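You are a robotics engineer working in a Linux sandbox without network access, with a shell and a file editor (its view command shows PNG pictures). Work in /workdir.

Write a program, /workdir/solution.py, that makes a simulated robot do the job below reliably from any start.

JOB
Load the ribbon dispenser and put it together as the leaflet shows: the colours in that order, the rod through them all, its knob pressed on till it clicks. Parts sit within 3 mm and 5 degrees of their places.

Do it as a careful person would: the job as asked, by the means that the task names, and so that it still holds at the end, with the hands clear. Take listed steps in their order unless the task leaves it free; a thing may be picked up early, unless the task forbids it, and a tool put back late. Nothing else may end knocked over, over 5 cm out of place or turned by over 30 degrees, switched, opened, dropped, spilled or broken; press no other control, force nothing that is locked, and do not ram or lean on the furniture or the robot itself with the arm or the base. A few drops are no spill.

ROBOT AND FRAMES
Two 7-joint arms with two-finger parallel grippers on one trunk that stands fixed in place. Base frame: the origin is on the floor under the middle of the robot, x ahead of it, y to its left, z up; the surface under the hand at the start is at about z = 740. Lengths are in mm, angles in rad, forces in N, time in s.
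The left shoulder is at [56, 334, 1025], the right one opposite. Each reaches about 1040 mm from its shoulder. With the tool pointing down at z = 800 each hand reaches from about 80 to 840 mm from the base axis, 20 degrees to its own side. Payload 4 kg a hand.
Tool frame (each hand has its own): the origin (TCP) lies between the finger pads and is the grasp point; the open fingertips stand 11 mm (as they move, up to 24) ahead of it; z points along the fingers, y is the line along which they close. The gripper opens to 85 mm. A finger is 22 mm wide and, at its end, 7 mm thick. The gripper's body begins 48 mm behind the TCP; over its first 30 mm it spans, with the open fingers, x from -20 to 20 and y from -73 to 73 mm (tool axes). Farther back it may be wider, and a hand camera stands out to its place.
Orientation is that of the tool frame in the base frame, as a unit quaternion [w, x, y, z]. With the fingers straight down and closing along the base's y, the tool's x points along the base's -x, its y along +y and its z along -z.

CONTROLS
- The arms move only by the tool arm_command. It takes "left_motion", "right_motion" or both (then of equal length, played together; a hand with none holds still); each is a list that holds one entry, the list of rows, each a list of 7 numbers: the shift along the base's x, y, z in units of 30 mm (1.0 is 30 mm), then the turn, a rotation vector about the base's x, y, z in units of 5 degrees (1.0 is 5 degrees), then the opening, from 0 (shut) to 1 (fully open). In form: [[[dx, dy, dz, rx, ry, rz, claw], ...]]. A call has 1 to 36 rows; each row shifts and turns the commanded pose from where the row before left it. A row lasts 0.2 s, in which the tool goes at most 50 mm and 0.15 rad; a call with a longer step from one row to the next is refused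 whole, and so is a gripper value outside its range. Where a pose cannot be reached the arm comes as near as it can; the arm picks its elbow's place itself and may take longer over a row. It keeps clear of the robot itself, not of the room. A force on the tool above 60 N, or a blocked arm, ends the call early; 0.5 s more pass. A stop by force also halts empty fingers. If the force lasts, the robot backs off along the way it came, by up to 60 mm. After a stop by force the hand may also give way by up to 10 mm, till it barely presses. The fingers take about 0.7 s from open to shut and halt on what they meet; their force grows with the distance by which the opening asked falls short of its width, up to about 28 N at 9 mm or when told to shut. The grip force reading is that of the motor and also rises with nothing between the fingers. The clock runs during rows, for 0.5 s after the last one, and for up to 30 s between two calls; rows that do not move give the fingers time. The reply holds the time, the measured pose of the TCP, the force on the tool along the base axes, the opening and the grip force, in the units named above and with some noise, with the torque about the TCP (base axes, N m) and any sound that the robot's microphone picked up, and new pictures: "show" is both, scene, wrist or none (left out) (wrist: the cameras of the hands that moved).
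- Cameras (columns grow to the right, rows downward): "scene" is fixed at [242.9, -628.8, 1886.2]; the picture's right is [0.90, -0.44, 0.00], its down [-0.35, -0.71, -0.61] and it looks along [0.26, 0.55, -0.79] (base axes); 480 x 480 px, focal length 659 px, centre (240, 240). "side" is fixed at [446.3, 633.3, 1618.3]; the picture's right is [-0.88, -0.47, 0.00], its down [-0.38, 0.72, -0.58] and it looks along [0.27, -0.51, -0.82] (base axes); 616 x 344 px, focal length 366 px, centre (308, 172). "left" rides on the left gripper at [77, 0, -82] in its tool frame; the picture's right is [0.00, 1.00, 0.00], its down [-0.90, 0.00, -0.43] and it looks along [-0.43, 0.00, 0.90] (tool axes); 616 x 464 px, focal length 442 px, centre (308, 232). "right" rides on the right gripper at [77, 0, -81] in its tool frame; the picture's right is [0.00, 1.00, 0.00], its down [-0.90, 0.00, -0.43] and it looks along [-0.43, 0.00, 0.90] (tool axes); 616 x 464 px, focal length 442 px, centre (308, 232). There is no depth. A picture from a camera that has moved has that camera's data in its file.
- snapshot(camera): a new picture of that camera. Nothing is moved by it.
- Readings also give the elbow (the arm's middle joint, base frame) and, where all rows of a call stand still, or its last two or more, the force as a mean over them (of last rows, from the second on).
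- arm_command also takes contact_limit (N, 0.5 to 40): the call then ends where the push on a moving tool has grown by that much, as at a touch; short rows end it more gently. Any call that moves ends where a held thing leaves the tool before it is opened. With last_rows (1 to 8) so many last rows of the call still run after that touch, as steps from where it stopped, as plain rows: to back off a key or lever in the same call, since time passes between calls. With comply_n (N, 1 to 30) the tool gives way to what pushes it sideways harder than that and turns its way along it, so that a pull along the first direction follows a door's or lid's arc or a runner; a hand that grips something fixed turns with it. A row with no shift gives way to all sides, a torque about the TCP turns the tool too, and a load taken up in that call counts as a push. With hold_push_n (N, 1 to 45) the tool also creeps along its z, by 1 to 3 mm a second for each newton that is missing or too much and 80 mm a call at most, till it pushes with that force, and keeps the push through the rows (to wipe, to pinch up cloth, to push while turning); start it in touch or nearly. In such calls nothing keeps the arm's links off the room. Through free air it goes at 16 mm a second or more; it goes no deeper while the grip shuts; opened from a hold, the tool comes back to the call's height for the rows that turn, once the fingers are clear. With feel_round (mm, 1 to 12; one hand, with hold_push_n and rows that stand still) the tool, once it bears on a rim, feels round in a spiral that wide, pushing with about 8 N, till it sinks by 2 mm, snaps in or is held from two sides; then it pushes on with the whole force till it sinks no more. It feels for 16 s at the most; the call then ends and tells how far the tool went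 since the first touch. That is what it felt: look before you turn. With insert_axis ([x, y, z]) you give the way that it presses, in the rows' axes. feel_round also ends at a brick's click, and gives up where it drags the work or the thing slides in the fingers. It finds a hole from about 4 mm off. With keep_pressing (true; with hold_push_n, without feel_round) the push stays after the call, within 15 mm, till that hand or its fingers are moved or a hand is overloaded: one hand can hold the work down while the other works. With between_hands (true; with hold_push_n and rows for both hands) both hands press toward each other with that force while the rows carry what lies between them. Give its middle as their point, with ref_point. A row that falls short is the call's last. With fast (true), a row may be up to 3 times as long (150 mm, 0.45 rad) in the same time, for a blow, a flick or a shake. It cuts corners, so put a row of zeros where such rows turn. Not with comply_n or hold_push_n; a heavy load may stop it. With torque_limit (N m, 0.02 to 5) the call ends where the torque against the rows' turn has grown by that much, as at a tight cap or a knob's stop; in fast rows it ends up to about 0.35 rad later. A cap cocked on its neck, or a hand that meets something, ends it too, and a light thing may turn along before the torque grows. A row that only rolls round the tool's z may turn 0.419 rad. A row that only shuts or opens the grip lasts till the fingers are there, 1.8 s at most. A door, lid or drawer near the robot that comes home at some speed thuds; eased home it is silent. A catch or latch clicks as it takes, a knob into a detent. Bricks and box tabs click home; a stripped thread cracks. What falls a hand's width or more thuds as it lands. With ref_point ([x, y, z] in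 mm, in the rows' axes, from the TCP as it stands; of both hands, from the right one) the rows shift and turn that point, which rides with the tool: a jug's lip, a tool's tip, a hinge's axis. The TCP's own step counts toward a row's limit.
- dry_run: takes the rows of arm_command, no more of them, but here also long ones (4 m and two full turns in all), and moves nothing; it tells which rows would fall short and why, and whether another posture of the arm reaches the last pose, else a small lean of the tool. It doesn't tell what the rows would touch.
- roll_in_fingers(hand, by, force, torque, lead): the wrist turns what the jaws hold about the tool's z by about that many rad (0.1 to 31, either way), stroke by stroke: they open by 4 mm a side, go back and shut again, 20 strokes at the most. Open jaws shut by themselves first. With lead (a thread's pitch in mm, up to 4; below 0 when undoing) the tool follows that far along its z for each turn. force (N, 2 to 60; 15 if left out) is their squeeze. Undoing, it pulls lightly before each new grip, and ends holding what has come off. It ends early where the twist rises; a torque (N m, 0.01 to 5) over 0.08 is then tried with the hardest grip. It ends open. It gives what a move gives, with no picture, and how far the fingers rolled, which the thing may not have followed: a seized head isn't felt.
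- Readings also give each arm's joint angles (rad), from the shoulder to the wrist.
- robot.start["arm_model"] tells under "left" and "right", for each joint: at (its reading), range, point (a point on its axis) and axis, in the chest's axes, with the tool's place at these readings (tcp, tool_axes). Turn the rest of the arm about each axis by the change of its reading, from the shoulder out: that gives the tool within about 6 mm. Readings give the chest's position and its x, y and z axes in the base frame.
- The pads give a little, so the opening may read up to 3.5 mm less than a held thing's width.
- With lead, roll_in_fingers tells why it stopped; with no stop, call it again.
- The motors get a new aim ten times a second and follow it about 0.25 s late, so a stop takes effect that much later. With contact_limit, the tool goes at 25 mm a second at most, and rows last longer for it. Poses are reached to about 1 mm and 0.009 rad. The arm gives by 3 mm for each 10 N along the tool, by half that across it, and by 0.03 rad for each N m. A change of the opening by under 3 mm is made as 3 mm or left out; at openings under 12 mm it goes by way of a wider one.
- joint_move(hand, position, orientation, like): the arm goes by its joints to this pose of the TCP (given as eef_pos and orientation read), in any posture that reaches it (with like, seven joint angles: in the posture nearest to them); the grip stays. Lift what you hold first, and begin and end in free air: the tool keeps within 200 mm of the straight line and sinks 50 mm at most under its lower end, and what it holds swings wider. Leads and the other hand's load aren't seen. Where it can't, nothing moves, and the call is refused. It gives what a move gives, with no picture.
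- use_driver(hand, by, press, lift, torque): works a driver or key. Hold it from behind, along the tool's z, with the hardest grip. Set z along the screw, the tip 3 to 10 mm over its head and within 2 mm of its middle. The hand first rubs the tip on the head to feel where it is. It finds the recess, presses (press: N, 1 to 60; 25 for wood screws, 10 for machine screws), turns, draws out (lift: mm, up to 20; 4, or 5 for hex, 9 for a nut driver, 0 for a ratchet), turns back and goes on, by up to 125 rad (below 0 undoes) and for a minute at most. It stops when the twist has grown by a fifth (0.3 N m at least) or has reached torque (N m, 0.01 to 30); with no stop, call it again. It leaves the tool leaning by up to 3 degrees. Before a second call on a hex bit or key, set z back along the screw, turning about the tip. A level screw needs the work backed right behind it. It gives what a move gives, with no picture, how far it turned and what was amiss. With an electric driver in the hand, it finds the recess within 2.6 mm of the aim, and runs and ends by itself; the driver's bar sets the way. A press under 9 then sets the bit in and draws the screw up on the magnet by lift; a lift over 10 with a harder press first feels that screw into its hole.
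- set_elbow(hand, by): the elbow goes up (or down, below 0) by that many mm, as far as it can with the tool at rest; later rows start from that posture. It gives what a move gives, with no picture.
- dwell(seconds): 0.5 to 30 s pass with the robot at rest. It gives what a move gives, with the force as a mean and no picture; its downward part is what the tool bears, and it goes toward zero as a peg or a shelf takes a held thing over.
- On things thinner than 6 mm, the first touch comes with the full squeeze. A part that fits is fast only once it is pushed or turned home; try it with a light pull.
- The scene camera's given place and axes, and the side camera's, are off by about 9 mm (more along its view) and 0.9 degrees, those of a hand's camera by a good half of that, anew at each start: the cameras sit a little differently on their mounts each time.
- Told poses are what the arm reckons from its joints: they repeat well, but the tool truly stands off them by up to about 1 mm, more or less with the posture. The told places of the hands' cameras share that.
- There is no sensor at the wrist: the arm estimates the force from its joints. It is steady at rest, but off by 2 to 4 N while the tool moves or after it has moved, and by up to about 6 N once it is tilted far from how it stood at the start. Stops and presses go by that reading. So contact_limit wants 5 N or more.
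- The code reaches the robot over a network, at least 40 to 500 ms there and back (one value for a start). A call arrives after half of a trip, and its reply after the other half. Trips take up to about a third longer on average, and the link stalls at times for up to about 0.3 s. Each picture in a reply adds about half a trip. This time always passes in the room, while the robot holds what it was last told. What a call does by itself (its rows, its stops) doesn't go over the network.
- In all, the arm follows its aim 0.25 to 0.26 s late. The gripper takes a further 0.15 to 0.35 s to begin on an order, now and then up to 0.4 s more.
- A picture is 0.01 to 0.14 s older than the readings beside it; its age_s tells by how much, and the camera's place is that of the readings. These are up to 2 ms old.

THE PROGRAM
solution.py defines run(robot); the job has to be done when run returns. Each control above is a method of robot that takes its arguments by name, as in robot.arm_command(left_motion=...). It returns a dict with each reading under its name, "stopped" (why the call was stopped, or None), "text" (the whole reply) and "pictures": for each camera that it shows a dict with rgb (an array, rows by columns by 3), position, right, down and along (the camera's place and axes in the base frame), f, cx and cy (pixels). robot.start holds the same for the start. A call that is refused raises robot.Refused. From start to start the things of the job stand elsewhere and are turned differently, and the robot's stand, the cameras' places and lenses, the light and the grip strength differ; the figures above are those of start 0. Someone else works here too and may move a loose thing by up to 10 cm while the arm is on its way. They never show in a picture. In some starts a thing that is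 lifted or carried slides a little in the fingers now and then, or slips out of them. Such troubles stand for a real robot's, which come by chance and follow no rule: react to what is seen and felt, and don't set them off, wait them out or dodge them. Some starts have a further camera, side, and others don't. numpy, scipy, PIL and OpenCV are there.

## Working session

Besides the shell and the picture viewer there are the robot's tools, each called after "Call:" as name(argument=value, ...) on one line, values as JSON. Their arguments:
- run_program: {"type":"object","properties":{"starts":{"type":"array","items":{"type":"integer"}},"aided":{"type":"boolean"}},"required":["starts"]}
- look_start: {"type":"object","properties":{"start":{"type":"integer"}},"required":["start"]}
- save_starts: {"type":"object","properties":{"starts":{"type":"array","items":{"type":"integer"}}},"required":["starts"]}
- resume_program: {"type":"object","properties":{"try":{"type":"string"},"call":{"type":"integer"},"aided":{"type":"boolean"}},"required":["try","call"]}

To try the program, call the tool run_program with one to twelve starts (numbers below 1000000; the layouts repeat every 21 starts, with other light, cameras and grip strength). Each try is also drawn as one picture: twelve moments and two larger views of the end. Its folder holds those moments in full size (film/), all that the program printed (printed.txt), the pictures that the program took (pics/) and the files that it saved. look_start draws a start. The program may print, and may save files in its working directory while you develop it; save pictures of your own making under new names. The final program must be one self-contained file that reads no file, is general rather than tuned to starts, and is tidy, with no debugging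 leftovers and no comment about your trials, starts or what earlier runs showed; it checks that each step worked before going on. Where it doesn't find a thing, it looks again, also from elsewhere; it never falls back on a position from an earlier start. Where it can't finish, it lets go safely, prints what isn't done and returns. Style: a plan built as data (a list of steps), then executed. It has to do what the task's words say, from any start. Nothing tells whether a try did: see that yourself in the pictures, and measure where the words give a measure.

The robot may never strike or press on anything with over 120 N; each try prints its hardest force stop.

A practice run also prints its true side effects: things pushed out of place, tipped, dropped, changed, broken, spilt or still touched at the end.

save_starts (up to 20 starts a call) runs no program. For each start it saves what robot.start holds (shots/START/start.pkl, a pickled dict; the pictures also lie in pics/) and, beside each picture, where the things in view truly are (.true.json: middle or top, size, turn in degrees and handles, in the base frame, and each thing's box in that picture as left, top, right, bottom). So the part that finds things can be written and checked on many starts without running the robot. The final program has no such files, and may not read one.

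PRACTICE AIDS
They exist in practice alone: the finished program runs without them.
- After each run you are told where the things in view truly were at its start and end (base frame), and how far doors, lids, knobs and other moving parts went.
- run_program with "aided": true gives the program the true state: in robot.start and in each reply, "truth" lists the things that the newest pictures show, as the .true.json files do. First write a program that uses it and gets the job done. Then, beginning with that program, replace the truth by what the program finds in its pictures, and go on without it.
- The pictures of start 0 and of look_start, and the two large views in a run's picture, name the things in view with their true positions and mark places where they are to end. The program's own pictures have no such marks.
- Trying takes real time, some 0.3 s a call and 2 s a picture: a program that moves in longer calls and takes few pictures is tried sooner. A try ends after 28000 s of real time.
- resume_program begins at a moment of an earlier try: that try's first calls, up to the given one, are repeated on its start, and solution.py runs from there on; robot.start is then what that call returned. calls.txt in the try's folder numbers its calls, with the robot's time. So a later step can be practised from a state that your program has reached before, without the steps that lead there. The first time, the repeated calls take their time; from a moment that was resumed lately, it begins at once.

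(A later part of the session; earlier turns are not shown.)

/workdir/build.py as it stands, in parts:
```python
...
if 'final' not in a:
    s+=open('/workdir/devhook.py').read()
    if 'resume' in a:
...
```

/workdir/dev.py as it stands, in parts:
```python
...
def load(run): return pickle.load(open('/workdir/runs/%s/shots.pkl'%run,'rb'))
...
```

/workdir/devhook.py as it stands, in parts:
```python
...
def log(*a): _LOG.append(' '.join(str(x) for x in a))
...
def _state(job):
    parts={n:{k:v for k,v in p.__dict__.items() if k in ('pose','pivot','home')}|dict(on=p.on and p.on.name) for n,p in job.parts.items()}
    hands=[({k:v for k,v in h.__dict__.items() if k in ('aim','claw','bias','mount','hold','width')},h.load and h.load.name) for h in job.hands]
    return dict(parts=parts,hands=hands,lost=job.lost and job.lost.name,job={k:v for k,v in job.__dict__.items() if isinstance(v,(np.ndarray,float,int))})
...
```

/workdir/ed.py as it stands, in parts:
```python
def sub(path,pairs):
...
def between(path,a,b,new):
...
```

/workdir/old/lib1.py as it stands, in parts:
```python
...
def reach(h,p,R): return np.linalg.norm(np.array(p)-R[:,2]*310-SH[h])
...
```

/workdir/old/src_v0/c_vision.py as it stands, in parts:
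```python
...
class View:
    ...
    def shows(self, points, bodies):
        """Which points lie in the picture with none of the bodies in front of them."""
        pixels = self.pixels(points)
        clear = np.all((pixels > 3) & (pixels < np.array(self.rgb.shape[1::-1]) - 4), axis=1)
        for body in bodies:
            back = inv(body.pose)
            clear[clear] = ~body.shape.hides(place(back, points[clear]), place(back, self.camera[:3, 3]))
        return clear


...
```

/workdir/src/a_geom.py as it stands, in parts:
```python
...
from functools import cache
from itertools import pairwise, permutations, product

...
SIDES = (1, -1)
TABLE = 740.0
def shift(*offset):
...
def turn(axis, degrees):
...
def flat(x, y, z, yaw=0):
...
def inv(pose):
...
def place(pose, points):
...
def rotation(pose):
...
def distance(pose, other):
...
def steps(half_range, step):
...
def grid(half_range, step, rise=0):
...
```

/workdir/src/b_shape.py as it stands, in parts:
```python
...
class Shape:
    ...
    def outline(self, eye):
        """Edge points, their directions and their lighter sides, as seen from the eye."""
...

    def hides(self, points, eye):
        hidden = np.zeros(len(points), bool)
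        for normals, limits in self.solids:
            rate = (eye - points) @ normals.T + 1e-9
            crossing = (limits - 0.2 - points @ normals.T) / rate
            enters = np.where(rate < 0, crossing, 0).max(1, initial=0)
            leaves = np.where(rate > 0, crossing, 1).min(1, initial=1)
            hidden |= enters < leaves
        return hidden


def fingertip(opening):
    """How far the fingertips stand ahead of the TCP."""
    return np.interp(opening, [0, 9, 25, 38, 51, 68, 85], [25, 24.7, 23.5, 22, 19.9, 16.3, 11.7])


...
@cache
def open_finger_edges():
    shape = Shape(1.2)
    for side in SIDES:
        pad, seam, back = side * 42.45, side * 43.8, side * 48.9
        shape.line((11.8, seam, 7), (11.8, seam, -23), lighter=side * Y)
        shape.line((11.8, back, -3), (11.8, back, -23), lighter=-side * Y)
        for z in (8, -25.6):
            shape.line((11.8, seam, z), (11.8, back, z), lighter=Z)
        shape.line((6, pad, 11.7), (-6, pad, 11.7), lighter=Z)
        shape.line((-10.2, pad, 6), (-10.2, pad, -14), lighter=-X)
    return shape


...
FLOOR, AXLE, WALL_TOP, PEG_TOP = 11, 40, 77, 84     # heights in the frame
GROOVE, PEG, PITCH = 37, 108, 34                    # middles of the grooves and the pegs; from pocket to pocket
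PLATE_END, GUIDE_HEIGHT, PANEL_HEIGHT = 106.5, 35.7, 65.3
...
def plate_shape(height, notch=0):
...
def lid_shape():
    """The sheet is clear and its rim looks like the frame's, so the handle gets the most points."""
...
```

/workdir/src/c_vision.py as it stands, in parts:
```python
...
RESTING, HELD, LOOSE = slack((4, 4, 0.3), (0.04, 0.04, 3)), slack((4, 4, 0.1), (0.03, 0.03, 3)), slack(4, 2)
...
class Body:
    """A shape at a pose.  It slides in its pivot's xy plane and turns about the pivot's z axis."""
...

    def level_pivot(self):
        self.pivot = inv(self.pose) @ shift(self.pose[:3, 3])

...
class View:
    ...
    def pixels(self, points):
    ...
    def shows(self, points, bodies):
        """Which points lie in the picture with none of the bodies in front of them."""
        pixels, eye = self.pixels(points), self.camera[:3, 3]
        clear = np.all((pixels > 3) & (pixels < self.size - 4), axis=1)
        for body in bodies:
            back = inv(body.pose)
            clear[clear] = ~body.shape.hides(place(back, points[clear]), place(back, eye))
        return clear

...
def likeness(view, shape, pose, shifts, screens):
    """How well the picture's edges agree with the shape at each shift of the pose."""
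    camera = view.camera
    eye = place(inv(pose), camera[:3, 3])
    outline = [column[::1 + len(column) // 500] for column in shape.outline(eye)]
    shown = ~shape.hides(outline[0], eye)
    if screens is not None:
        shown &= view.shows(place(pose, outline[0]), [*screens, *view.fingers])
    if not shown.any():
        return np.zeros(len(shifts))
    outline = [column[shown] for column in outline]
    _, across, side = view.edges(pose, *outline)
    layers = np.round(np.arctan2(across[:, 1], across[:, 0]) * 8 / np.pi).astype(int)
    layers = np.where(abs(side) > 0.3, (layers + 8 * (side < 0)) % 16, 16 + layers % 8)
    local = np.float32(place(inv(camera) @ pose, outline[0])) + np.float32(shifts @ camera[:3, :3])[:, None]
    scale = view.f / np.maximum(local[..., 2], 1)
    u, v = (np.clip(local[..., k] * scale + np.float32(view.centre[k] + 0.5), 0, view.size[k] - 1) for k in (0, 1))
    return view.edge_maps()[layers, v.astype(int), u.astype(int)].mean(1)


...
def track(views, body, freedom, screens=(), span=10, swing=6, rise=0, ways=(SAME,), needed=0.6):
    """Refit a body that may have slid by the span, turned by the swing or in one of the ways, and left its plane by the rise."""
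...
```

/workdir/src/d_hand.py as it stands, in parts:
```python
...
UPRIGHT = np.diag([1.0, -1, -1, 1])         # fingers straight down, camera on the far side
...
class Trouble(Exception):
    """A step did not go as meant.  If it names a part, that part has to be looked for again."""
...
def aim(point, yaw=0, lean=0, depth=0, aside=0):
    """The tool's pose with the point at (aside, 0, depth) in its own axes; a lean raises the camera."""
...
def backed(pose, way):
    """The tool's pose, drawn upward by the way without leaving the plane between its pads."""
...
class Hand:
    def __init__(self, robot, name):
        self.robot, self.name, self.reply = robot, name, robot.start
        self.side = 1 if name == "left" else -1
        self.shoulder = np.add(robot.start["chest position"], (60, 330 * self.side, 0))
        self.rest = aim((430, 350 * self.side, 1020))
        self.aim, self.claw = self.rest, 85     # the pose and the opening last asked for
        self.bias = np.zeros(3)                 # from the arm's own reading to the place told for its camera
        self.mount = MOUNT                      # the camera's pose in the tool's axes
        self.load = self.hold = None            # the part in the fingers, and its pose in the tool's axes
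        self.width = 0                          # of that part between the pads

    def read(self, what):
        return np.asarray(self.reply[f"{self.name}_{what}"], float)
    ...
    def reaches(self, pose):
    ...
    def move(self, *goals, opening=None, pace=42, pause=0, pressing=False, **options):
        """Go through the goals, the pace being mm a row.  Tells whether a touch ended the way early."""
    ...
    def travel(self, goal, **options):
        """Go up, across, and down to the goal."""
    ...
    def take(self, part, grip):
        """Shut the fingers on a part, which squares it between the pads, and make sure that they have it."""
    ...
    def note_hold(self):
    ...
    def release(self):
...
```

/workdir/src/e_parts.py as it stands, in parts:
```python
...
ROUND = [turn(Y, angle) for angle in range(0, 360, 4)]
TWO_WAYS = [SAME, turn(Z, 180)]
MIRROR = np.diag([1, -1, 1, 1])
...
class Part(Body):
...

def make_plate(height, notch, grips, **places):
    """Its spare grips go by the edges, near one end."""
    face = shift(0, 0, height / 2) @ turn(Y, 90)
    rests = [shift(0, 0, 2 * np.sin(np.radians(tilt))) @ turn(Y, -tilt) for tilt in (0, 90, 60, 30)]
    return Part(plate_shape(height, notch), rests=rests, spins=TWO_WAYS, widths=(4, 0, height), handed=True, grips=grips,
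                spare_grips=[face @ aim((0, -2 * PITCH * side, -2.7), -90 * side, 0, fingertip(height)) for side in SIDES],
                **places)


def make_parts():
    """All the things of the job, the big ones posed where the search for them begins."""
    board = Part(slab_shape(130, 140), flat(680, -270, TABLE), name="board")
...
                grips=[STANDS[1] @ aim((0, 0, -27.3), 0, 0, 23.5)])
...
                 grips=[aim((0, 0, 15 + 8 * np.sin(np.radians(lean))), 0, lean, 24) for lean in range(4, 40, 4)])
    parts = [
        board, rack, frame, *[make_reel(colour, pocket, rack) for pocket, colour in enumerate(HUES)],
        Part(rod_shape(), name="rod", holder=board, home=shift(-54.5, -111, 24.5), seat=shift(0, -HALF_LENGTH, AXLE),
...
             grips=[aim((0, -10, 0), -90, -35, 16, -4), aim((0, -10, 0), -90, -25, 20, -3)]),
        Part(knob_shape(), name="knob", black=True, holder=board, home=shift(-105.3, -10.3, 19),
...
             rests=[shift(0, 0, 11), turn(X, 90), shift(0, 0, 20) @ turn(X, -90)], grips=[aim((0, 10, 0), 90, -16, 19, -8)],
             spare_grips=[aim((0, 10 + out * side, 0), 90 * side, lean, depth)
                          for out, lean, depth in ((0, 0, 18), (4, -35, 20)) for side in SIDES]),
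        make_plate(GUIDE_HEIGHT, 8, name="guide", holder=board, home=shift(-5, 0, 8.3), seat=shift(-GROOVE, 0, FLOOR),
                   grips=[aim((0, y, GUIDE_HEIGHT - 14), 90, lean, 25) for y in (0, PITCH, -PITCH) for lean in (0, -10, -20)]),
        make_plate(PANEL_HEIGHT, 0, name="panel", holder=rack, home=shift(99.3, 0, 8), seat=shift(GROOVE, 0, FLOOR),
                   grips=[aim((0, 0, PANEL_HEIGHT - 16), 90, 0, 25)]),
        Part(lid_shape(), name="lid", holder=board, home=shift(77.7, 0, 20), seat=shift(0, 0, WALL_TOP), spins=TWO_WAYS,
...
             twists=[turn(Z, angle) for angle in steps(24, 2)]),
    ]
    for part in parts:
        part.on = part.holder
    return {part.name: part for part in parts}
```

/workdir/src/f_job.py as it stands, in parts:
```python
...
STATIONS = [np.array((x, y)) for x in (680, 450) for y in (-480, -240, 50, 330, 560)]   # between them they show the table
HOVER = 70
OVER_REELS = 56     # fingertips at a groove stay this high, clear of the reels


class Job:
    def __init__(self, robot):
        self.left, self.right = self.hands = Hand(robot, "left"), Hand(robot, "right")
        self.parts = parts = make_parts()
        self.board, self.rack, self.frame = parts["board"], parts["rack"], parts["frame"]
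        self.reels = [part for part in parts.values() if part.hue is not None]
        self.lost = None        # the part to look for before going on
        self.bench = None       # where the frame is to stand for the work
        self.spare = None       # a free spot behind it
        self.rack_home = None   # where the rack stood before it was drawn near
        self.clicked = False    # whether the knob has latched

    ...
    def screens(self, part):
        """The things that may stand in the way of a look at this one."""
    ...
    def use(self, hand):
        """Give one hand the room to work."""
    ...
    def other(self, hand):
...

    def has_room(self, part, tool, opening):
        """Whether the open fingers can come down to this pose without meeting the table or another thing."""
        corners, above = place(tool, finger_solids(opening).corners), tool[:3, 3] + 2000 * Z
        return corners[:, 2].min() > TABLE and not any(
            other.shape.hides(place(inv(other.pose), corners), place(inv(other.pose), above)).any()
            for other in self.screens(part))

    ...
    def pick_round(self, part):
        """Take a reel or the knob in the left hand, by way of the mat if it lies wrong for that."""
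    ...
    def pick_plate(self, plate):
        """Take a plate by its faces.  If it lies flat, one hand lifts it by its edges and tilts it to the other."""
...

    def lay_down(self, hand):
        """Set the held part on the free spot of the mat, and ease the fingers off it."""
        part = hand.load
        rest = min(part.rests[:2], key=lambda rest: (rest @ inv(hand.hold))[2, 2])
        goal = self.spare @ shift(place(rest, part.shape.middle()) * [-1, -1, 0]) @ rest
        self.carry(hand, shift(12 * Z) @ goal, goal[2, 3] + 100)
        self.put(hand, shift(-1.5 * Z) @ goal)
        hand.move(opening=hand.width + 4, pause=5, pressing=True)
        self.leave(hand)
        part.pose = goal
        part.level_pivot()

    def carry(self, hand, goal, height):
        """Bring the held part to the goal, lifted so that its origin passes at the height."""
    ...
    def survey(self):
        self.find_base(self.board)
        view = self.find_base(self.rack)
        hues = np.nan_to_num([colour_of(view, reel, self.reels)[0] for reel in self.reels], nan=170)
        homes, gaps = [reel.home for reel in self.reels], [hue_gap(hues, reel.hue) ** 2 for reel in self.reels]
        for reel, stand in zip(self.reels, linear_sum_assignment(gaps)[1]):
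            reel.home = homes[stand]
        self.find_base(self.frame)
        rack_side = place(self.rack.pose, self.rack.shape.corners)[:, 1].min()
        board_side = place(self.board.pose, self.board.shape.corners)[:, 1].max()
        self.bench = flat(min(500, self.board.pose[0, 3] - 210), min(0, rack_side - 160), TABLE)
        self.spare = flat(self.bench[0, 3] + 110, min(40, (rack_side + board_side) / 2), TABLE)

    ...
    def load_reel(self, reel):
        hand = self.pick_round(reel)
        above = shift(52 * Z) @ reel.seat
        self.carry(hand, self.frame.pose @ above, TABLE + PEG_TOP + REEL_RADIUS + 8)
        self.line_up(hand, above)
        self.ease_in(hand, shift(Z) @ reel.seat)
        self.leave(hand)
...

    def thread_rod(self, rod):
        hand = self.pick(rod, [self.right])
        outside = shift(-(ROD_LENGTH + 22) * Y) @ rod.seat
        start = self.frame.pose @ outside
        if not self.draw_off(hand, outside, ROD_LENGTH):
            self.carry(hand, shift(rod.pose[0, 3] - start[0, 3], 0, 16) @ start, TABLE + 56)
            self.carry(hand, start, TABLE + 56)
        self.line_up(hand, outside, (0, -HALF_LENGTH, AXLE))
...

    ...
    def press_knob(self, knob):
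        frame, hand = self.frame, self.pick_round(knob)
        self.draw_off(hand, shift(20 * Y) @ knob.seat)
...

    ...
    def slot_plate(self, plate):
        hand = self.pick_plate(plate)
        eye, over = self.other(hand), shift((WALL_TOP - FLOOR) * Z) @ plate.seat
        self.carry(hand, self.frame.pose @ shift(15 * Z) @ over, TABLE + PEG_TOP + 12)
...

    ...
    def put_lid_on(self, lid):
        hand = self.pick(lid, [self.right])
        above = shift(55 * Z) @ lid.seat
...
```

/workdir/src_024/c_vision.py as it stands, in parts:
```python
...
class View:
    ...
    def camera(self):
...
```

Call:
run_program(starts=[21,22,23])

```text
start 21: the program ran to its end; ended at 690 s after 262 calls; force stops 0; side effects: none; picture: runs/029_start21/film.png
truly, at the start (base frame, mm): dispenser frame middle [683.0, 108.0, 782.0], turned -94.0 degrees; ribbon reel middle [710.0, 387.0, 777.0], turned 169.0 degrees; ribbon reel middle [607.0, 341.0, 777.0], turned 169.0 degrees; ribbon reel middle [697.0, 323.0, 777.0], turned 169.0 degrees; ribbon reel middle [632.0, 469.0, 777.0], turned 169.0 degrees; ribbon reel middle [722.0, 451.0, 777.0], turned 169.0 degrees; ribbon reel middle [619.0, 405.0, 777.0], turned 169.0 degrees; back panel middle [791.0, 371.0, 781.0], turned -101.0 degrees; notched guide middle [705.0, -192.0, 766.0], turned -93.0 degrees; reel rod middle [656.0, -189.0, 764.0], turned -3.0 degrees; dispenser lid middle [788.0, -196.0, 773.0], turned -93.0 degrees; end knob middle [605.0, -186.0, 759.0], turned 177.0 degrees; rod board middle [710.0, -192.0, 752.0], turned -93.0 degrees; reel rack middle [693.0, 390.0, 752.0], turned -101.0 degrees
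truly, at the end (base frame, mm): dispenser frame middle [522.0, 4.0, 782.0], turned -91.0 degrees; ribbon reel middle [523.0, 88.0, 781.0], turned 179.0 degrees; ribbon reel middle [521.0, 54.0, 781.0], turned 179.0 degrees; ribbon reel middle [521.0, 21.0, 781.0], turned 180.0 degrees; ribbon reel middle [521.0, -13.0, 781.0], turned 179.0 degrees; ribbon reel middle [522.0, -47.0, 781.0], turned 180.0 degrees; ribbon reel middle [520.0, -81.0, 781.0], turned 179.0 degrees; back panel middle [790.0, 371.0, 781.0], turned -101.0 degrees; notched guide middle [585.0, -73.0, 749.0], turned -93.0 degrees; reel rod middle [522.0, 0.0, 780.0], turned 180.0 degrees; dispenser lid middle [789.0, -196.0, 773.0], turned -93.0 degrees; end knob middle [522.0, 129.0, 780.0], turned 180.0 degrees; reel rack middle [692.0, 390.0, 752.0], turned -101.0 degrees; rod board middle [711.0, -192.0, 752.0], turned -93.0 degrees
[p38 c191] slot in the guide: the guide was dropped on purpose at 0.60
[p42 c203] slot in the guide: the left arm was held up: out of reach
[p43 c208] slot in the guide: the left arm was held up: out of reach
[p43 c211] slot in the guide: the left arm was held up: out of reach
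[p44 c215] slot in the guide: the guide is not where it was
[p48 c228] slot in the guide: the guide is not free to be gripped
[p52 c240] slot in the guide: the guide is not free to be gripped
[p58 c258] slot in the guide: the guide is not free to be gripped
Not done: slot in the guide; draw the rack within reach; slot in the back panel; put the rack back; put the lid on
calls 262 pics 58 clock 690 real 1060

start 22: the program ran to its end; ended at 915 s after 380 calls; force stops 1, the hardest at 60 N; side effects: none; picture: runs/029_start22/film.png
truly, at the start (base frame, mm): dispenser frame middle [695.0, -12.0, 782.0], turned -124.0 degrees; ribbon reel middle [717.0, 301.0, 777.0], turned 170.0 degrees; ribbon reel middle [615.0, 253.0, 777.0], turned 170.0 degrees; ribbon reel middle [706.0, 237.0, 777.0], turned 170.0 degrees; ribbon reel middle [638.0, 381.0, 777.0], turned 170.0 degrees; ribbon reel middle [729.0, 365.0, 777.0], turned 170.0 degrees; ribbon reel middle [627.0, 317.0, 777.0], turned 170.0 degrees; back panel middle [799.0, 286.0, 781.0], turned -100.0 degrees; notched guide middle [705.0, -325.0, 766.0], turned -90.0 degrees; reel rod middle [656.0, -325.0, 764.0], turned 0.0 degrees; dispenser lid middle [788.0, -325.0, 773.0], turned -90.0 degrees; end knob middle [605.0, -325.0, 759.0], turned 180.0 degrees; reel rack middle [700.0, 304.0, 752.0], turned -100.0 degrees; rod board middle [710.0, -325.0, 752.0], turned -90.0 degrees
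truly, at the end (base frame, mm): dispenser frame middle [500.0, 0.0, 782.0], turned -90.0 degrees; ribbon reel middle [501.0, 85.0, 781.0], turned 0.0 degrees; ribbon reel middle [501.0, 51.0, 781.0], turned 180.0 degrees; ribbon reel middle [500.0, 18.0, 781.0], turned 0.0 degrees; ribbon reel middle [500.0, -16.0, 781.0], turned 0.0 degrees; ribbon reel middle [500.0, -50.0, 781.0], turned 180.0 degrees; ribbon reel middle [501.0, -84.0, 781.0], turned 180.0 degrees; back panel middle [537.0, -1.0, 785.0], turned -90.0 degrees; notched guide middle [463.0, 1.0, 770.0], turned 90.0 degrees; reel rod middle [500.0, -3.0, 780.0], turned 0.0 degrees; dispenser lid middle [500.0, 1.0, 831.0], turned -90.0 degrees; end knob middle [500.0, 125.0, 780.0], turned 0.0 degrees; reel rack middle [700.0, 304.0, 752.0], turned -100.0 degrees; rod board middle [710.0, -325.0, 752.0], turned -90.0 degrees
[p37 c195] slot in the guide: the guide was dropped on purpose at 0.60
[p41 c207] slot in the guide: the guide is not free to be gripped
[p45 c219] slot in the guide: the guide is not free to be gripped
[p49 c233] slot in the guide: the guide is not between the fingers
[p63 c293] slot in the back panel: the panel was dropped on purpose at 0.55
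The dispenser is loaded and put together.
calls 380 pics 80 clock 915 real 1418

start 23: the program ran to its end; ended at 794 s after 293 calls; force stops 0; side effects: none; picture: runs/029_start23/film.png
truly, at the start (base frame, mm): dispenser frame middle [741.0, 151.0, 782.0], turned -62.0 degrees; ribbon reel middle [745.0, 481.0, 777.0], turned -163.0 degrees; ribbon reel middle [677.0, 391.0, 777.0], turned -163.0 degrees; ribbon reel middle [765.0, 419.0, 777.0], turned -163.0 degrees; ribbon reel middle [638.0, 515.0, 777.0], turned -163.0 degrees; ribbon reel middle [726.0, 543.0, 777.0], turned -163.0 degrees; ribbon reel middle [657.0, 453.0, 777.0], turned -163.0 degrees; back panel middle [824.0, 505.0, 781.0], turned -73.0 degrees; notched guide middle [755.0, -175.0, 766.0], turned -90.0 degrees; reel rod middle [706.0, -175.0, 764.0], turned 0.0 degrees; dispenser lid middle [838.0, -175.0, 773.0], turned -90.0 degrees; end knob middle [655.0, -175.0, 759.0], turned 180.0 degrees; rod board middle [760.0, -175.0, 752.0], turned -90.0 degrees; reel rack middle [729.0, 476.0, 752.0], turned -73.0 degrees
truly, at the end (base frame, mm): dispenser frame middle [500.0, -2.0, 782.0], turned -90.0 degrees; ribbon reel middle [499.0, 82.0, 781.0], turned -180.0 degrees; ribbon reel middle [500.0, 49.0, 781.0], turned -180.0 degrees; ribbon reel middle [501.0, 15.0, 781.0], turned -180.0 degrees; ribbon reel middle [500.0, -20.0, 781.0], turned -180.0 degrees; ribbon reel middle [501.0, -53.0, 781.0], turned -180.0 degrees; ribbon reel middle [501.0, -88.0, 781.0], turned -180.0 degrees; back panel middle [824.0, 505.0, 781.0], turned -73.0 degrees; notched guide middle [574.0, -80.0, 742.0], turned -88.0 degrees; reel rod middle [500.0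, -6.0, 780.0], turned 0.0 degrees; dispenser lid middle [838.0, -175.0, 773.0], turned -90.0 degrees; end knob middle [499.0, 123.0, 780.0], turned -180.0 degrees; reel rack middle [728.0, 475.0, 752.0], turned -73.0 degrees
truly, parts that move: brown shipping carton back bottom flap turns from 90 (shut) to 0 (open) degrees: 0 at the start, 0 to 0 on the way, 0 at the end
[p37 c201] slot in the guide: the guide was dropped on purpose at 0.60
[p41 c215] slot in the guide: the guide is not free to be gripped
[p45 c227] slot in the guide: the guide is not free to be gripped
[p49 c239] slot in the guide: the guide is not free to be gripped
[p53 c251] slot in the guide: the guide is not free to be gripped
[p57 c263] slot in the guide: the guide is not free to be gripped
[p61 c277] slot in the guide: the guide is not free to be gripped
[p65 c289] slot in the guide: the guide is not free to be gripped
Not done: slot in the guide; draw the rack within reach; slot in the back panel; put the rack back; put the lid on
calls 293 pics 65 clock 794 real 1340
```

```bash
cd /workdir && cat > C <<'E'
#!/bin/bash
# C run fromcall tocall [width]
awk -v a="c$2" -v b="c$3" '$1==a{p=1} p{print} $1==b{exit}' /workdir/runs/$1*/log.txt | grep -v '^  view' | sed -E 's/ +/ /g; s/ ?T \[[^]]*\]//; s/ J \[[^]]*\]//; s/\[ /[/g; s/ \]/]/g; s/r\[-?0\. -?0\. -?0\.\] //; s/contact_limit/cl/; s/ moved.*//; s/stopped in row/STOP/; s/\((left|right) hand\)//' | cut -c1-${4:-150}
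E
chmod +x C; ./C 029_start23 203 215 | tail -9; echo; ./C 029_start21 196 208 | tail -14; grep -h 'stopped' runs/029_start22/log.txt | grep -v 'push on' | sed -E 's/ +/ /g' | cut -c1-260; python montage.py v/a.png 3 0.7 runs/029_start23/f03[89].jpg runs/029_start23/f041.jpg runs/029_start21/f039.jpg runs/029_start21/f04[12].jpg
```

```text
 c210 t454 r n10 d[143.2 269.7 -85.5] r[0. -8. 0.] @ [573.2, -79.9, 934.5] F [-1.3, 0.6, -0.6] o 85.1 
 fit p40 frame OK m0.92 n566 [502.97 -2.15 739.94 0.01 0.01 0.7]
 fit p40 guide OK m0.90 n698 [592.47 -79.56 742.38 1.95 -90.35 1.82]
 fit p40 guide OK m0.90 n698 [592.47 -79.55 742.36 1.94 -90.28 1.82]
== slot in the guide (call 211, t454)
 c212 t461 r n17 d[-1.8 68.4 -102.5] r[-5.3 4.7 92.4] @ [572.4, -10.8, 833.2] F [-1.2, 2.0, -1.1] o 52.0 
 fit p41 guide OK m0.96 n281 [591.73 -79.16 741.83 1.93 -90.29 1.79]
 c214 t463 r n1 d[-0.1 0.3 -34.9] @ [571.3, -10.9, 796.8] F [0.2, 0.8, -1.7] o 52.0 
 c215 t464 r n5 d[0.2 0. -35.] @ [571.7, -10.7, 780.7] F [0.5, 2.2, 0.0] o 52.0 {'cl': 8} ["STOP 4 : the force on the tool changed by as much as was a

 fit p41 guide OK m0.93 n667 [553.29 -72.2 739.93 13.4 0.36 -178.69]
== slot in the guide (call 199, t459)
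 c200 t464 r n10 d[-119.9 -278.5 68.4] r[0. 8. 0.] @ [430.9, -349.8, 1019.2] F [-0.3, -1.5, -0.7] o 85.1 
 c201 t469 l n17 d[106.5 -460.9 -165.2] r[11.9 1.1 -88.4] @ [536.6, -110.4, 854.8] F [-0.5, -0.2, -0.2] o 19.6 
 fit p42 guide OK m0.95 n294 [553.73 -73.31 739.84 13.44 0.35 -178.7]
 c203 t472 l n1 d[5.8 -1. -34.1] @ [547.0, -114.6, 839.8] F [0.7, -1.6, 24.7] o 19.2 
!! TROUBLE the left arm was held up: out of reach
== recover slot in the guide#203
 c204 t473 l n1 d[0. 0. 31.8] @ [542.2, -110.3, 852.1] F [-0.5, 0.0, 0.2] o 20.7 ['STOP 1 : the held thing left the tool; the commanded pose is now th
 c205 t474 r n1 d[0. 0. 0.] @ [430.8, -349.8, 1019.3] F [-0.4, -0.4, -0.3] o 85.1 
== slot in the guide (call 205, t474)
 c206 t475 l n3 d[-5. -1.1 3.5] r[-0. -0.1 -0.] @ [537.6, -111.7, 855.4] F [0.7, -1.0, 1.2] o 20.4 
 fit p43 guide OK m0.51 n319 [557.67 -76.05 739.83 -13.31 -0. 177.33]
 c208 t478 l n1 d[7.1 -1.8 -35.5] r[0. 0. -3.] @ [548.8, -116.6, 839.1] F [-0.1, 0.4, 24.3] o 19.6 
 c29 t81 l n3 d[ 0. -0. -11.2] r[-0. 0. 0.] @ [500.3, -0.6, 784.1] F [-1.6, 1.8, -1.5] T [-0.25, -0.25, 0.12] o 14.3 J [0.6, 0.8, -0.1, 0.1, -0.8] {'contact_limit': 7} ["stopped in row 3 (left hand): the force on the tool changed by as much as was asked; the c
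 c69 t147 l n13 d[ -0.1 -0. -51. ] r[-0. -0. 0.] @ [501.3, 16.5, 804.9] F [-0.4, 1.7, 0.7] T [-0.25, -0.01, 0.11] o 58.0 J [0.8, 0.8, 0.3, -0.3, -2.0] {'contact_limit': 7} ["stopped in row 12 (left hand): the force on the tool changed by as much as was asked; 
 c207 t446 r n5 d[ 9.8 -1.1 -33.5] r[ 0. -0. 0.] @ [561.4, -217.3, 768.8] F [0.3, 1.5, -0.4] T [-0.16, -0.06, -0.03] o 52.4 J [0.4, 0.7, 0.1, 0.1, -2.1] {'contact_limit': 8} ["stopped in row 5 (right hand): the force on the tool changed by as much as was asked
 c219 t502 r n5 d[ 10.2 -1.1 -33.5] r[-0. 0. -0.] @ [559.8, -218.1, 768.7] F [-1.4, 1.3, 0.9] T [-0.14, -0.25, 0.18] o 52.4 J [0.3, 0.7, 0.0, 0.4, -2.4] {'contact_limit': 8} ["stopped in row 5 (right hand): the force on the tool changed by as much as was asked
 c232 t559 r n1 d[0. 0. 0.] r[0. 0. 0.] @ [560.7, -217.9, 770.6] F [-0.5, 1.1, -0.4] T [-0.03, -0.13, 0.0] o 14.8 J [0.2, 0.7, -0.1, 0.7, -2.6] ['stopped in row 1 (right hand): the force on the tool passed its limit at 60 N (the readings are from after the sto
```

View /workdir/v/a.png

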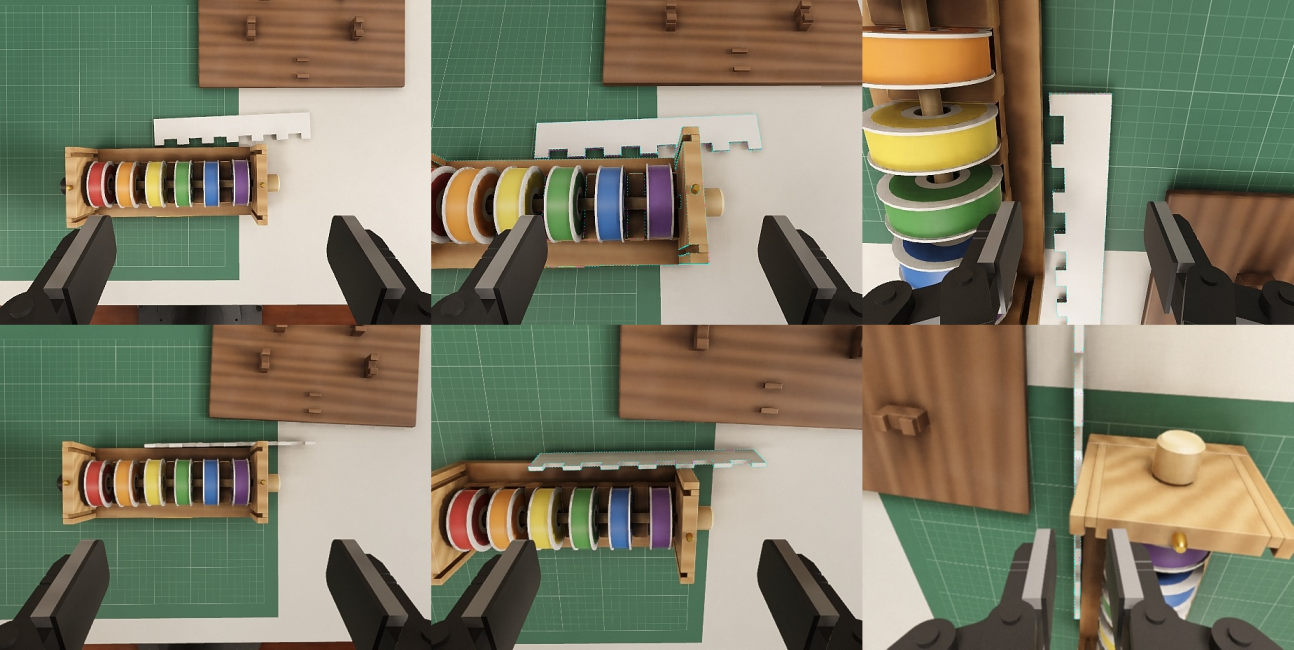

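```bash
cd /workdir && python - <<'E'
from ed import *
between('src/b_shape.py','    def hides(','def fingertip','''    def cover(self, points, eye):
        """The share of the way from each point to the eye at which it leaves the solids; zero if it meets none."""
        shares = np.zeros(len(points))
        for normals, limits in self.solids:
            rate = (eye - points) @ normals.T + 1e-9
            crossing = (limits - 0.2 - points @ normals.T) / rate
            enters = np.where(rate < 0, crossing, 0).max(1, initial=0)
            leaves = np.where(rate > 0, crossing, 1).min(1, initial=1)
            shares = np.maximum(shares, leaves * (enters < leaves))
        return shares


''')
sub('src/b_shape.py',[('''@cache
def open_finger_edges''','''@cache
def hand_points(opening):
    """Points all over the underside of the fingers, the gripper's body and its camera."""
    inner, tip = opening / 2, fingertip(opening)
    finger = ((0, 0, 12), (8, 0, 12), (16, 9, 14), (22, 36, 15), (32, 45, 20))
    points = [(share * width, side * (inner + out), tip - back)
              for (out, back, width), side, share in product(finger, SIDES, steps(1, 0.5))]
    slabs = (((20, 70), 0, -54), ((42, 42), 0, -78), ((24, 24), 77, -66))
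    return np.vstack([points, *[grid(1, 0.25) * (*size, 0) + (x, 0, z) for size, x, z in slabs]])


@cache
def open_finger_edges''')])
sub('src/c_vision.py',[
('''        pixels, eye = self.pixels(points), self.camera[:3, 3]
''','''        pixels = self.pixels(points)
'''),
('''            back = inv(body.pose)
            clear[clear] = ~body.shape.hides(place(back, points[clear]), place(back, eye))
''','''            clear[clear] = body.cover(points[clear], self.camera[:3, 3]) == 0
'''),
("~shape.hides(outline[0], eye)","shape.cover(outline[0], eye) == 0"),
('''    def level_pivot(self):''','''    def cover(self, points, eye):
        back = inv(self.pose)
        return self.shape.cover(place(back, points), place(back, eye))

    def level_pivot(self):'''),
])
between('src/f_job.py','    def has_room','    def lay_down','''    def hindrance(self, part, tool, width):
        """How deep the hand would dip into the table or another thing at this grip; more if it has failed before."""
        points = place(tool, np.vstack([hand_points(width), hand_points(width + part.margin)]))
        covers = [2000 * other.cover(points, tool[:3, 3] + 2000 * Z).max() for other in self.screens(part)]
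        failures = sum(distance(tool, pose) < 8 and np.linalg.norm(rotation(inv(tool) @ pose)) < 12 for pose in self.failed_grips)
        return max(TABLE - points[:, 2].min(), *covers, FREE) + 10 * failures

    def choose_grip(self, part, hands, grips):
        """The least hindrance, and the hand, pose of the part and grip that have it, of those from above and within reach."""
        poses = sorted((part.pose @ spin for spin in part.spins), key=lambda pose: -round(pose[2, 2], 3))
        best = np.inf, None, None, None
        for pose, grip, hand in product(poses, grips, hands):
            if part.handed and hand is self.right:
                grip = MIRROR @ grip @ MIRROR
            tool = pose @ grip
            from_above = tool[2, 0] > -0.66 and tool[2, 2] < -0.5
            if best[0] > FREE and from_above and not hand.load and hand.reaches(tool) and hand.reaches(backed(tool, HOVER)):
                best = min(best, (self.hindrance(part, tool, part.width(grip)), hand, pose, grip), key=lambda choice: choice[0])
        return best

    def pick(self, part, hands, grips=None):
        """Look at the part from just above, grip it and give the hand that has it."""
        for hand in hands:
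            if hand.load is part:
                return hand
        _, hand, pose, grip = self.choose_grip(part, hands, grips or part.grips)
        if not hand:
            raise Trouble("cannot be gripped where it lies", part)
        if self.other(hand).load is not part:
            self.use(hand)
        width = part.width(grip)
        hand.travel(backed(pose @ grip, HOVER), opening=width + part.margin)
        view, seen = hand.view(), Body(part.shape, pose)
        seen.level_pivot()
        if not track([view], seen, RESTING, self.screens(part), needed=0.45):
            raise Trouble("is not where it was", part)
        part.on, part.pose, goal = None, seen.pose, seen.pose @ grip
        self.failed_grips.append(goal)
        if hand.move(backed(goal, 50), goal, pace=8, contact_limit=8):
            if distance(hand.tool, goal) > 4:
                raise Trouble("is not free to be gripped", part)
            hand.move(hand.aim @ shift(0, 0, fingertip(hand.claw) - fingertip(width)))
        hand.take(part, grip)
        self.failed_grips.clear()
        return hand

    def lay_out(self, part):
        """Take a part as it comes and lay it on the mat, turned so that it can be taken as it needs to be."""
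        hand = self.pick(part, self.hands[::-1], part.spare_grips)
        self.lay_down(hand)
        if not track([hand.view()], part, RESTING, span=25):
            raise Trouble("is not on the mat", part)

    def fetch(self, part, *hands):
        """Take a part by a grip that suits its place in the frame, by way of the mat if it lies wrong for that."""
        holding = [hand for hand in self.hands if hand.load is part]
        if holding:
            lies_wrong = holding[0] not in hands or not any(holding[0].grip_used is grip for grip in part.grips)
        else:
            lies_wrong = not part.on and (self.choose_grip(part, hands, part.grips)[0]
                                          > self.choose_grip(part, self.hands, part.spare_grips)[0])
        if lies_wrong:
            self.lay_out(part)
        return self.pick(part, hands)

    def hand_over(self, giver):
        """Tilt a plate that is held by its edges toward the other hand, which takes it by its faces."""
        tilted = shift(self.spare[0, 3] + 80, 0, TABLE + 150) @ turn(X, -45 * giver.side) @ UPRIGHT
        self.carry(self.use(giver), tilted @ giver.hold, TABLE + 110)
        taker = self.pick(giver.load, [self.other(giver)], giver.load.grips[:1])
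        giver.release()
        giver.move(giver.aim @ shift(-HOVER * Z))
        taker.note_hold()
        return self.use(taker)

''')
E
```

```text
(no output)
```

```bash
cd /workdir && python - <<'E'
from ed import *
between('src/f_job.py','        holding = [hand for hand','        if lies_wrong:','''        holders = [hand for hand in self.hands if hand.load is part]
        if holders:
            lies_wrong = holders[0].makeshift
        else:
            lies_wrong = not part.on and (self.choose_grip(part, hands, part.grips)[0]
                                          > self.choose_grip(part, self.hands, part.spare_grips)[0] + FREE)
''')
sub('src/f_job.py',[
("        hand.take(part, grip)\n","        hand.take(part, grip)\n        hand.makeshift = grips is part.spare_grips\n"),
("HOVER = 70\n","HOVER = 70\nFREE = 2            # a hindrance of this depth may be no more than the error of a fit\n"),
("        self.clicked = False  ","        self.failed_grips = []  # the tool's poses at them, since the last one that worked\n        self.clicked = False  "),
("self.bench[0, 3] + 110, min(40, ","self.bench[0, 3] + 120, min(20, "),
("hand = self.pick_round(reel)","hand = self.fetch(reel, self.left)"),
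("self.frame, self.pick_round(knob)","self.frame, self.fetch(knob, self.left)"),
('''        hand = self.pick(rod, [self.right])
''','''        height = TABLE + (56 if rod.on else 100)
        hand = self.fetch(rod, self.right)
'''),
("@ start, TABLE + 56)\n            self.carry(hand, start, TABLE + 56)","@ start, height)\n            self.carry(hand, start, TABLE + 56)"),
("        hand = self.pick_plate(plate)\n",'''        hand = self.fetch(plate, *self.hands[::1 if plate.holder is self.rack else -1])
        if hand.width > plate.widths[0]:
            hand = self.hand_over(hand)
'''),
("hand = self.pick(lid, [self.right])","hand = self.fetch(lid, self.right)"),
])
sub('src/d_hand.py',[("# of that part between the pads\n","# of that part between the pads\n        self.makeshift = False                  # whether the grip is only good for laying it out\n")])
between('src/e_parts.py','def make_plate','def make_parts','''def make_plate(height, notch, below_top, **places):
    """It is gripped by its faces, or by its edges where it lies flat."""
    def by_faces(y, lean):
        return aim((0, y, height - below_top), 90, lean, 25)

    def by_edges(y, yaw):
        return shift(0, 0, height / 2) @ turn(Y, 90) @ aim((0, y, -2.7), yaw, 0, fingertip(height))

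    teeth = (0, PITCH, -PITCH, 2 * PITCH, -2 * PITCH, 98, -98)
    return Part(plate_shape(height, notch), spins=TWO_WAYS, widths=(4, 0, height), handed=True,
                rests=[shift(0, 0, 2 * np.sin(np.radians(tilt))) @ turn(Y, -tilt) for tilt in (0, 90, 60, 30)],
                grips=[*starmap(by_faces, product(teeth[:3], (0, -10, -20))), by_edges(-2 * PITCH, -90)],
                spare_grips=[*starmap(by_faces, product(teeth, (0, 20))), *starmap(by_edges, product(teeth, (90, -90)))], **places)


''')
between('src/e_parts.py','        make_plate(GUIDE','        Part(lid_shape()','''        make_plate(GUIDE_HEIGHT, 8, 14, name="guide", holder=board, home=shift(-5, 0, 8.3), seat=shift(-GROOVE, 0, FLOOR)),
        make_plate(PANEL_HEIGHT, 0, 16, name="panel", holder=rack, home=shift(99.3, 0, 8), seat=shift(GROOVE, 0, FLOOR)),
''')
sub('src/e_parts.py',[
("aim((0, -10, 0), -90, -25, 20, -3)]),","aim((0, -10, 0), -90, -25, 20, -3)],\n             spare_grips=[aim((0, y, 0), 90 * side, 0, 20) for y in (90, 50, 130, 20, 170) for side in SIDES]),"),
("spins=ROUND, widths=21.6,\n             grips=[aim((0, -10","spins=ROUND, widths=21.6,\n             grips=[aim((0, -10"),
("             twists=[turn","             spare_grips=[aim((0, 0, 22.5), yaw, lean, 14) for lean in (0, 20, -20, 40) for yaw in (0, 45, -45, 90)],\n             twists=[turn"),
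("rests=[shift(0, 0, 11) @ turn(X, -1.5)]","rests=[shift(0, 0, 11) @ turn(X, -1.5)]"),
])
sub('src/a_geom.py',[('permutations, product','permutations, product, starmap')])
sub('devhook.py',[("'hold','width')","'hold','width','makeshift')")])
E
cat src/e_parts.py | sed -n 25,100p
```

```text
    margin: float = 16                              # how much wider they open on the way to it
    hue: float = None
    black: bool = False

    @property
    def berth(self):
        """Its place on what it is on."""
        return self.home if self.on is self.holder else self.seat

    def width(self, grip):
        return np.broadcast_to(self.widths, 3)[abs(grip[:3, 1]).argmax()]

    def has_colour(self, hue, saturation, value):
        if self.hue is None:
            return ((saturation < 0.24) & (value < 0.62)) | (not self.black)
        return (saturation > 0.3) & (hue_gap(hue, self.hue) <= np.min([hue_gap(hue, other) for other in HUES.values()], axis=0))


def make_reel(colour, pocket, rack):
    rests = [shift(0, 0, REEL_RADIUS * np.cos(tilt) + 9.2 * np.sin(tilt)) @ turn(X, np.degrees(tilt))
             for tilt in np.radians((0, 90, 75, 60, 45, 30, 15))]
    return Part(reel_shape(), name=f"{colour} reel", hue=HUES[colour], holder=rack, home=STANDS[pocket],
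                seat=shift(0, PITCH * (2.5 - pocket), AXLE + 1), rests=rests, widths=57.4, margin=12.6,
                spins=[way @ spin for way in TWO_WAYS for spin in ROUND], grips=[aim((0, 0, 0), 90, 0, 8)],
                spare_grips=[aim((0, 0, 0), 90, 0, 8), aim((0, 6, 0), 90, -35, 12.7)])


def make_plate(height, notch, below_top, **places):
    """It is gripped by its faces, or by its edges where it lies flat."""
    def by_faces(y, lean):
        return aim((0, y, height - below_top), 90, lean, 25)

    def by_edges(y, yaw):
        return shift(0, 0, height / 2) @ turn(Y, 90) @ aim((0, y, -2.7), yaw, 0, fingertip(height))

    teeth = (0, PITCH, -PITCH, 2 * PITCH, -2 * PITCH, 98, -98)
    return Part(plate_shape(height, notch), spins=TWO_WAYS, widths=(4, 0, height), handed=True,
                rests=[shift(0, 0, 2 * np.sin(np.radians(tilt))) @ turn(Y, -tilt) for tilt in (0, 90, 60, 30)],
                grips=[*starmap(by_faces, product(teeth[:3], (0, -10, -20))), by_edges(-2 * PITCH, -90)],
                spare_grips=[*starmap(by_faces, product(teeth, (0, 20))), *starmap(by_edges, product(teeth, (90, -90)))], **places)


def make_parts():
    """All the things of the job, the big ones posed where the search for them begins."""
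    board = Part(slab_shape(130, 140), flat(680, -270, TABLE), name="board")
    rack = Part(slab_shape(125, 109.6, STANDS), flat(670, 350, TABLE), name="rack", widths=27,
                grips=[STANDS[1] @ aim((0, 0, -27.3), 0, 0, 23.5)])
    frame = Part(frame_shape(), flat(680, 50, TABLE), name="frame", widths=14.4, margin=10.6,
                 grips=[aim((0, 0, 15 + 8 * np.sin(np.radians(lean))), 0, lean, 24) for lean in range(4, 40, 4)])
    parts = [
        board, rack, frame, *[make_reel(colour, pocket, rack) for pocket, colour in enumerate(HUES)],
        Part(rod_shape(), name="rod", holder=board, home=shift(-54.5, -111, 24.5), seat=shift(0, -HALF_LENGTH, AXLE),
             rests=[shift(0, 0, 11) @ turn(X, -1.5)], spins=ROUND, widths=21.6,
             grips=[aim((0, -10, 0), -90, -35, 16, -4), aim((0, -10, 0), -90, -25, 20, -3)],
             spare_grips=[aim((0, y, 0), 90 * side, 0, 20) for y in (90, 50, 130, 20, 170) for side in SIDES]),
        Part(knob_shape(), name="knob", black=True, holder=board, home=shift(-105.3, -10.3, 19),
             seat=shift(0, HALF_LENGTH + 1, AXLE), widths=21.6, margin=14.4,
             spins=ROUND, lookalikes=[about(shift(10 * Y), spin @ turn(X, tilt)) for spin in ROUND[::4] for tilt in range(0, 181, 15)],
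             rests=[shift(0, 0, 11), turn(X, 90), shift(0, 0, 20) @ turn(X, -90)], grips=[aim((0, 10, 0), 90, -16, 19, -8)],
             spare_grips=[aim((0, 10 + out * side, 0), 90 * side, lean, depth)
                          for out, lean, depth in ((0, 0, 18), (4, -35, 20)) for side in SIDES]),
        make_plate(GUIDE_HEIGHT, 8, 14, name="guide", holder=board, home=shift(-5, 0, 8.3), seat=shift(-GROOVE, 0, FLOOR)),
        make_plate(PANEL_HEIGHT, 0, 16, name="panel", holder=rack, home=shift(99.3, 0, 8), seat=shift(GROOVE, 0, FLOOR)),
        Part(lid_shape(), name="lid", holder=board, home=shift(77.7, 0, 20), seat=shift(0, 0, WALL_TOP), spins=TWO_WAYS,
             grips=[aim((0, 0, 22.5), 0, lean, 12) for lean in range(8, 44, 4)], widths=21.6, margin=18.4,
             spare_grips=[aim((0, 0, 22.5), yaw, lean, 14) for lean in (0, 20, -20, 40) for yaw in (0, 45, -45, 90)],
             twists=[turn(Z, angle) for angle in steps(24, 2)]),
    ]
    for part in parts:
        part.on = part.holder
    return {part.name: part for part in parts}
```

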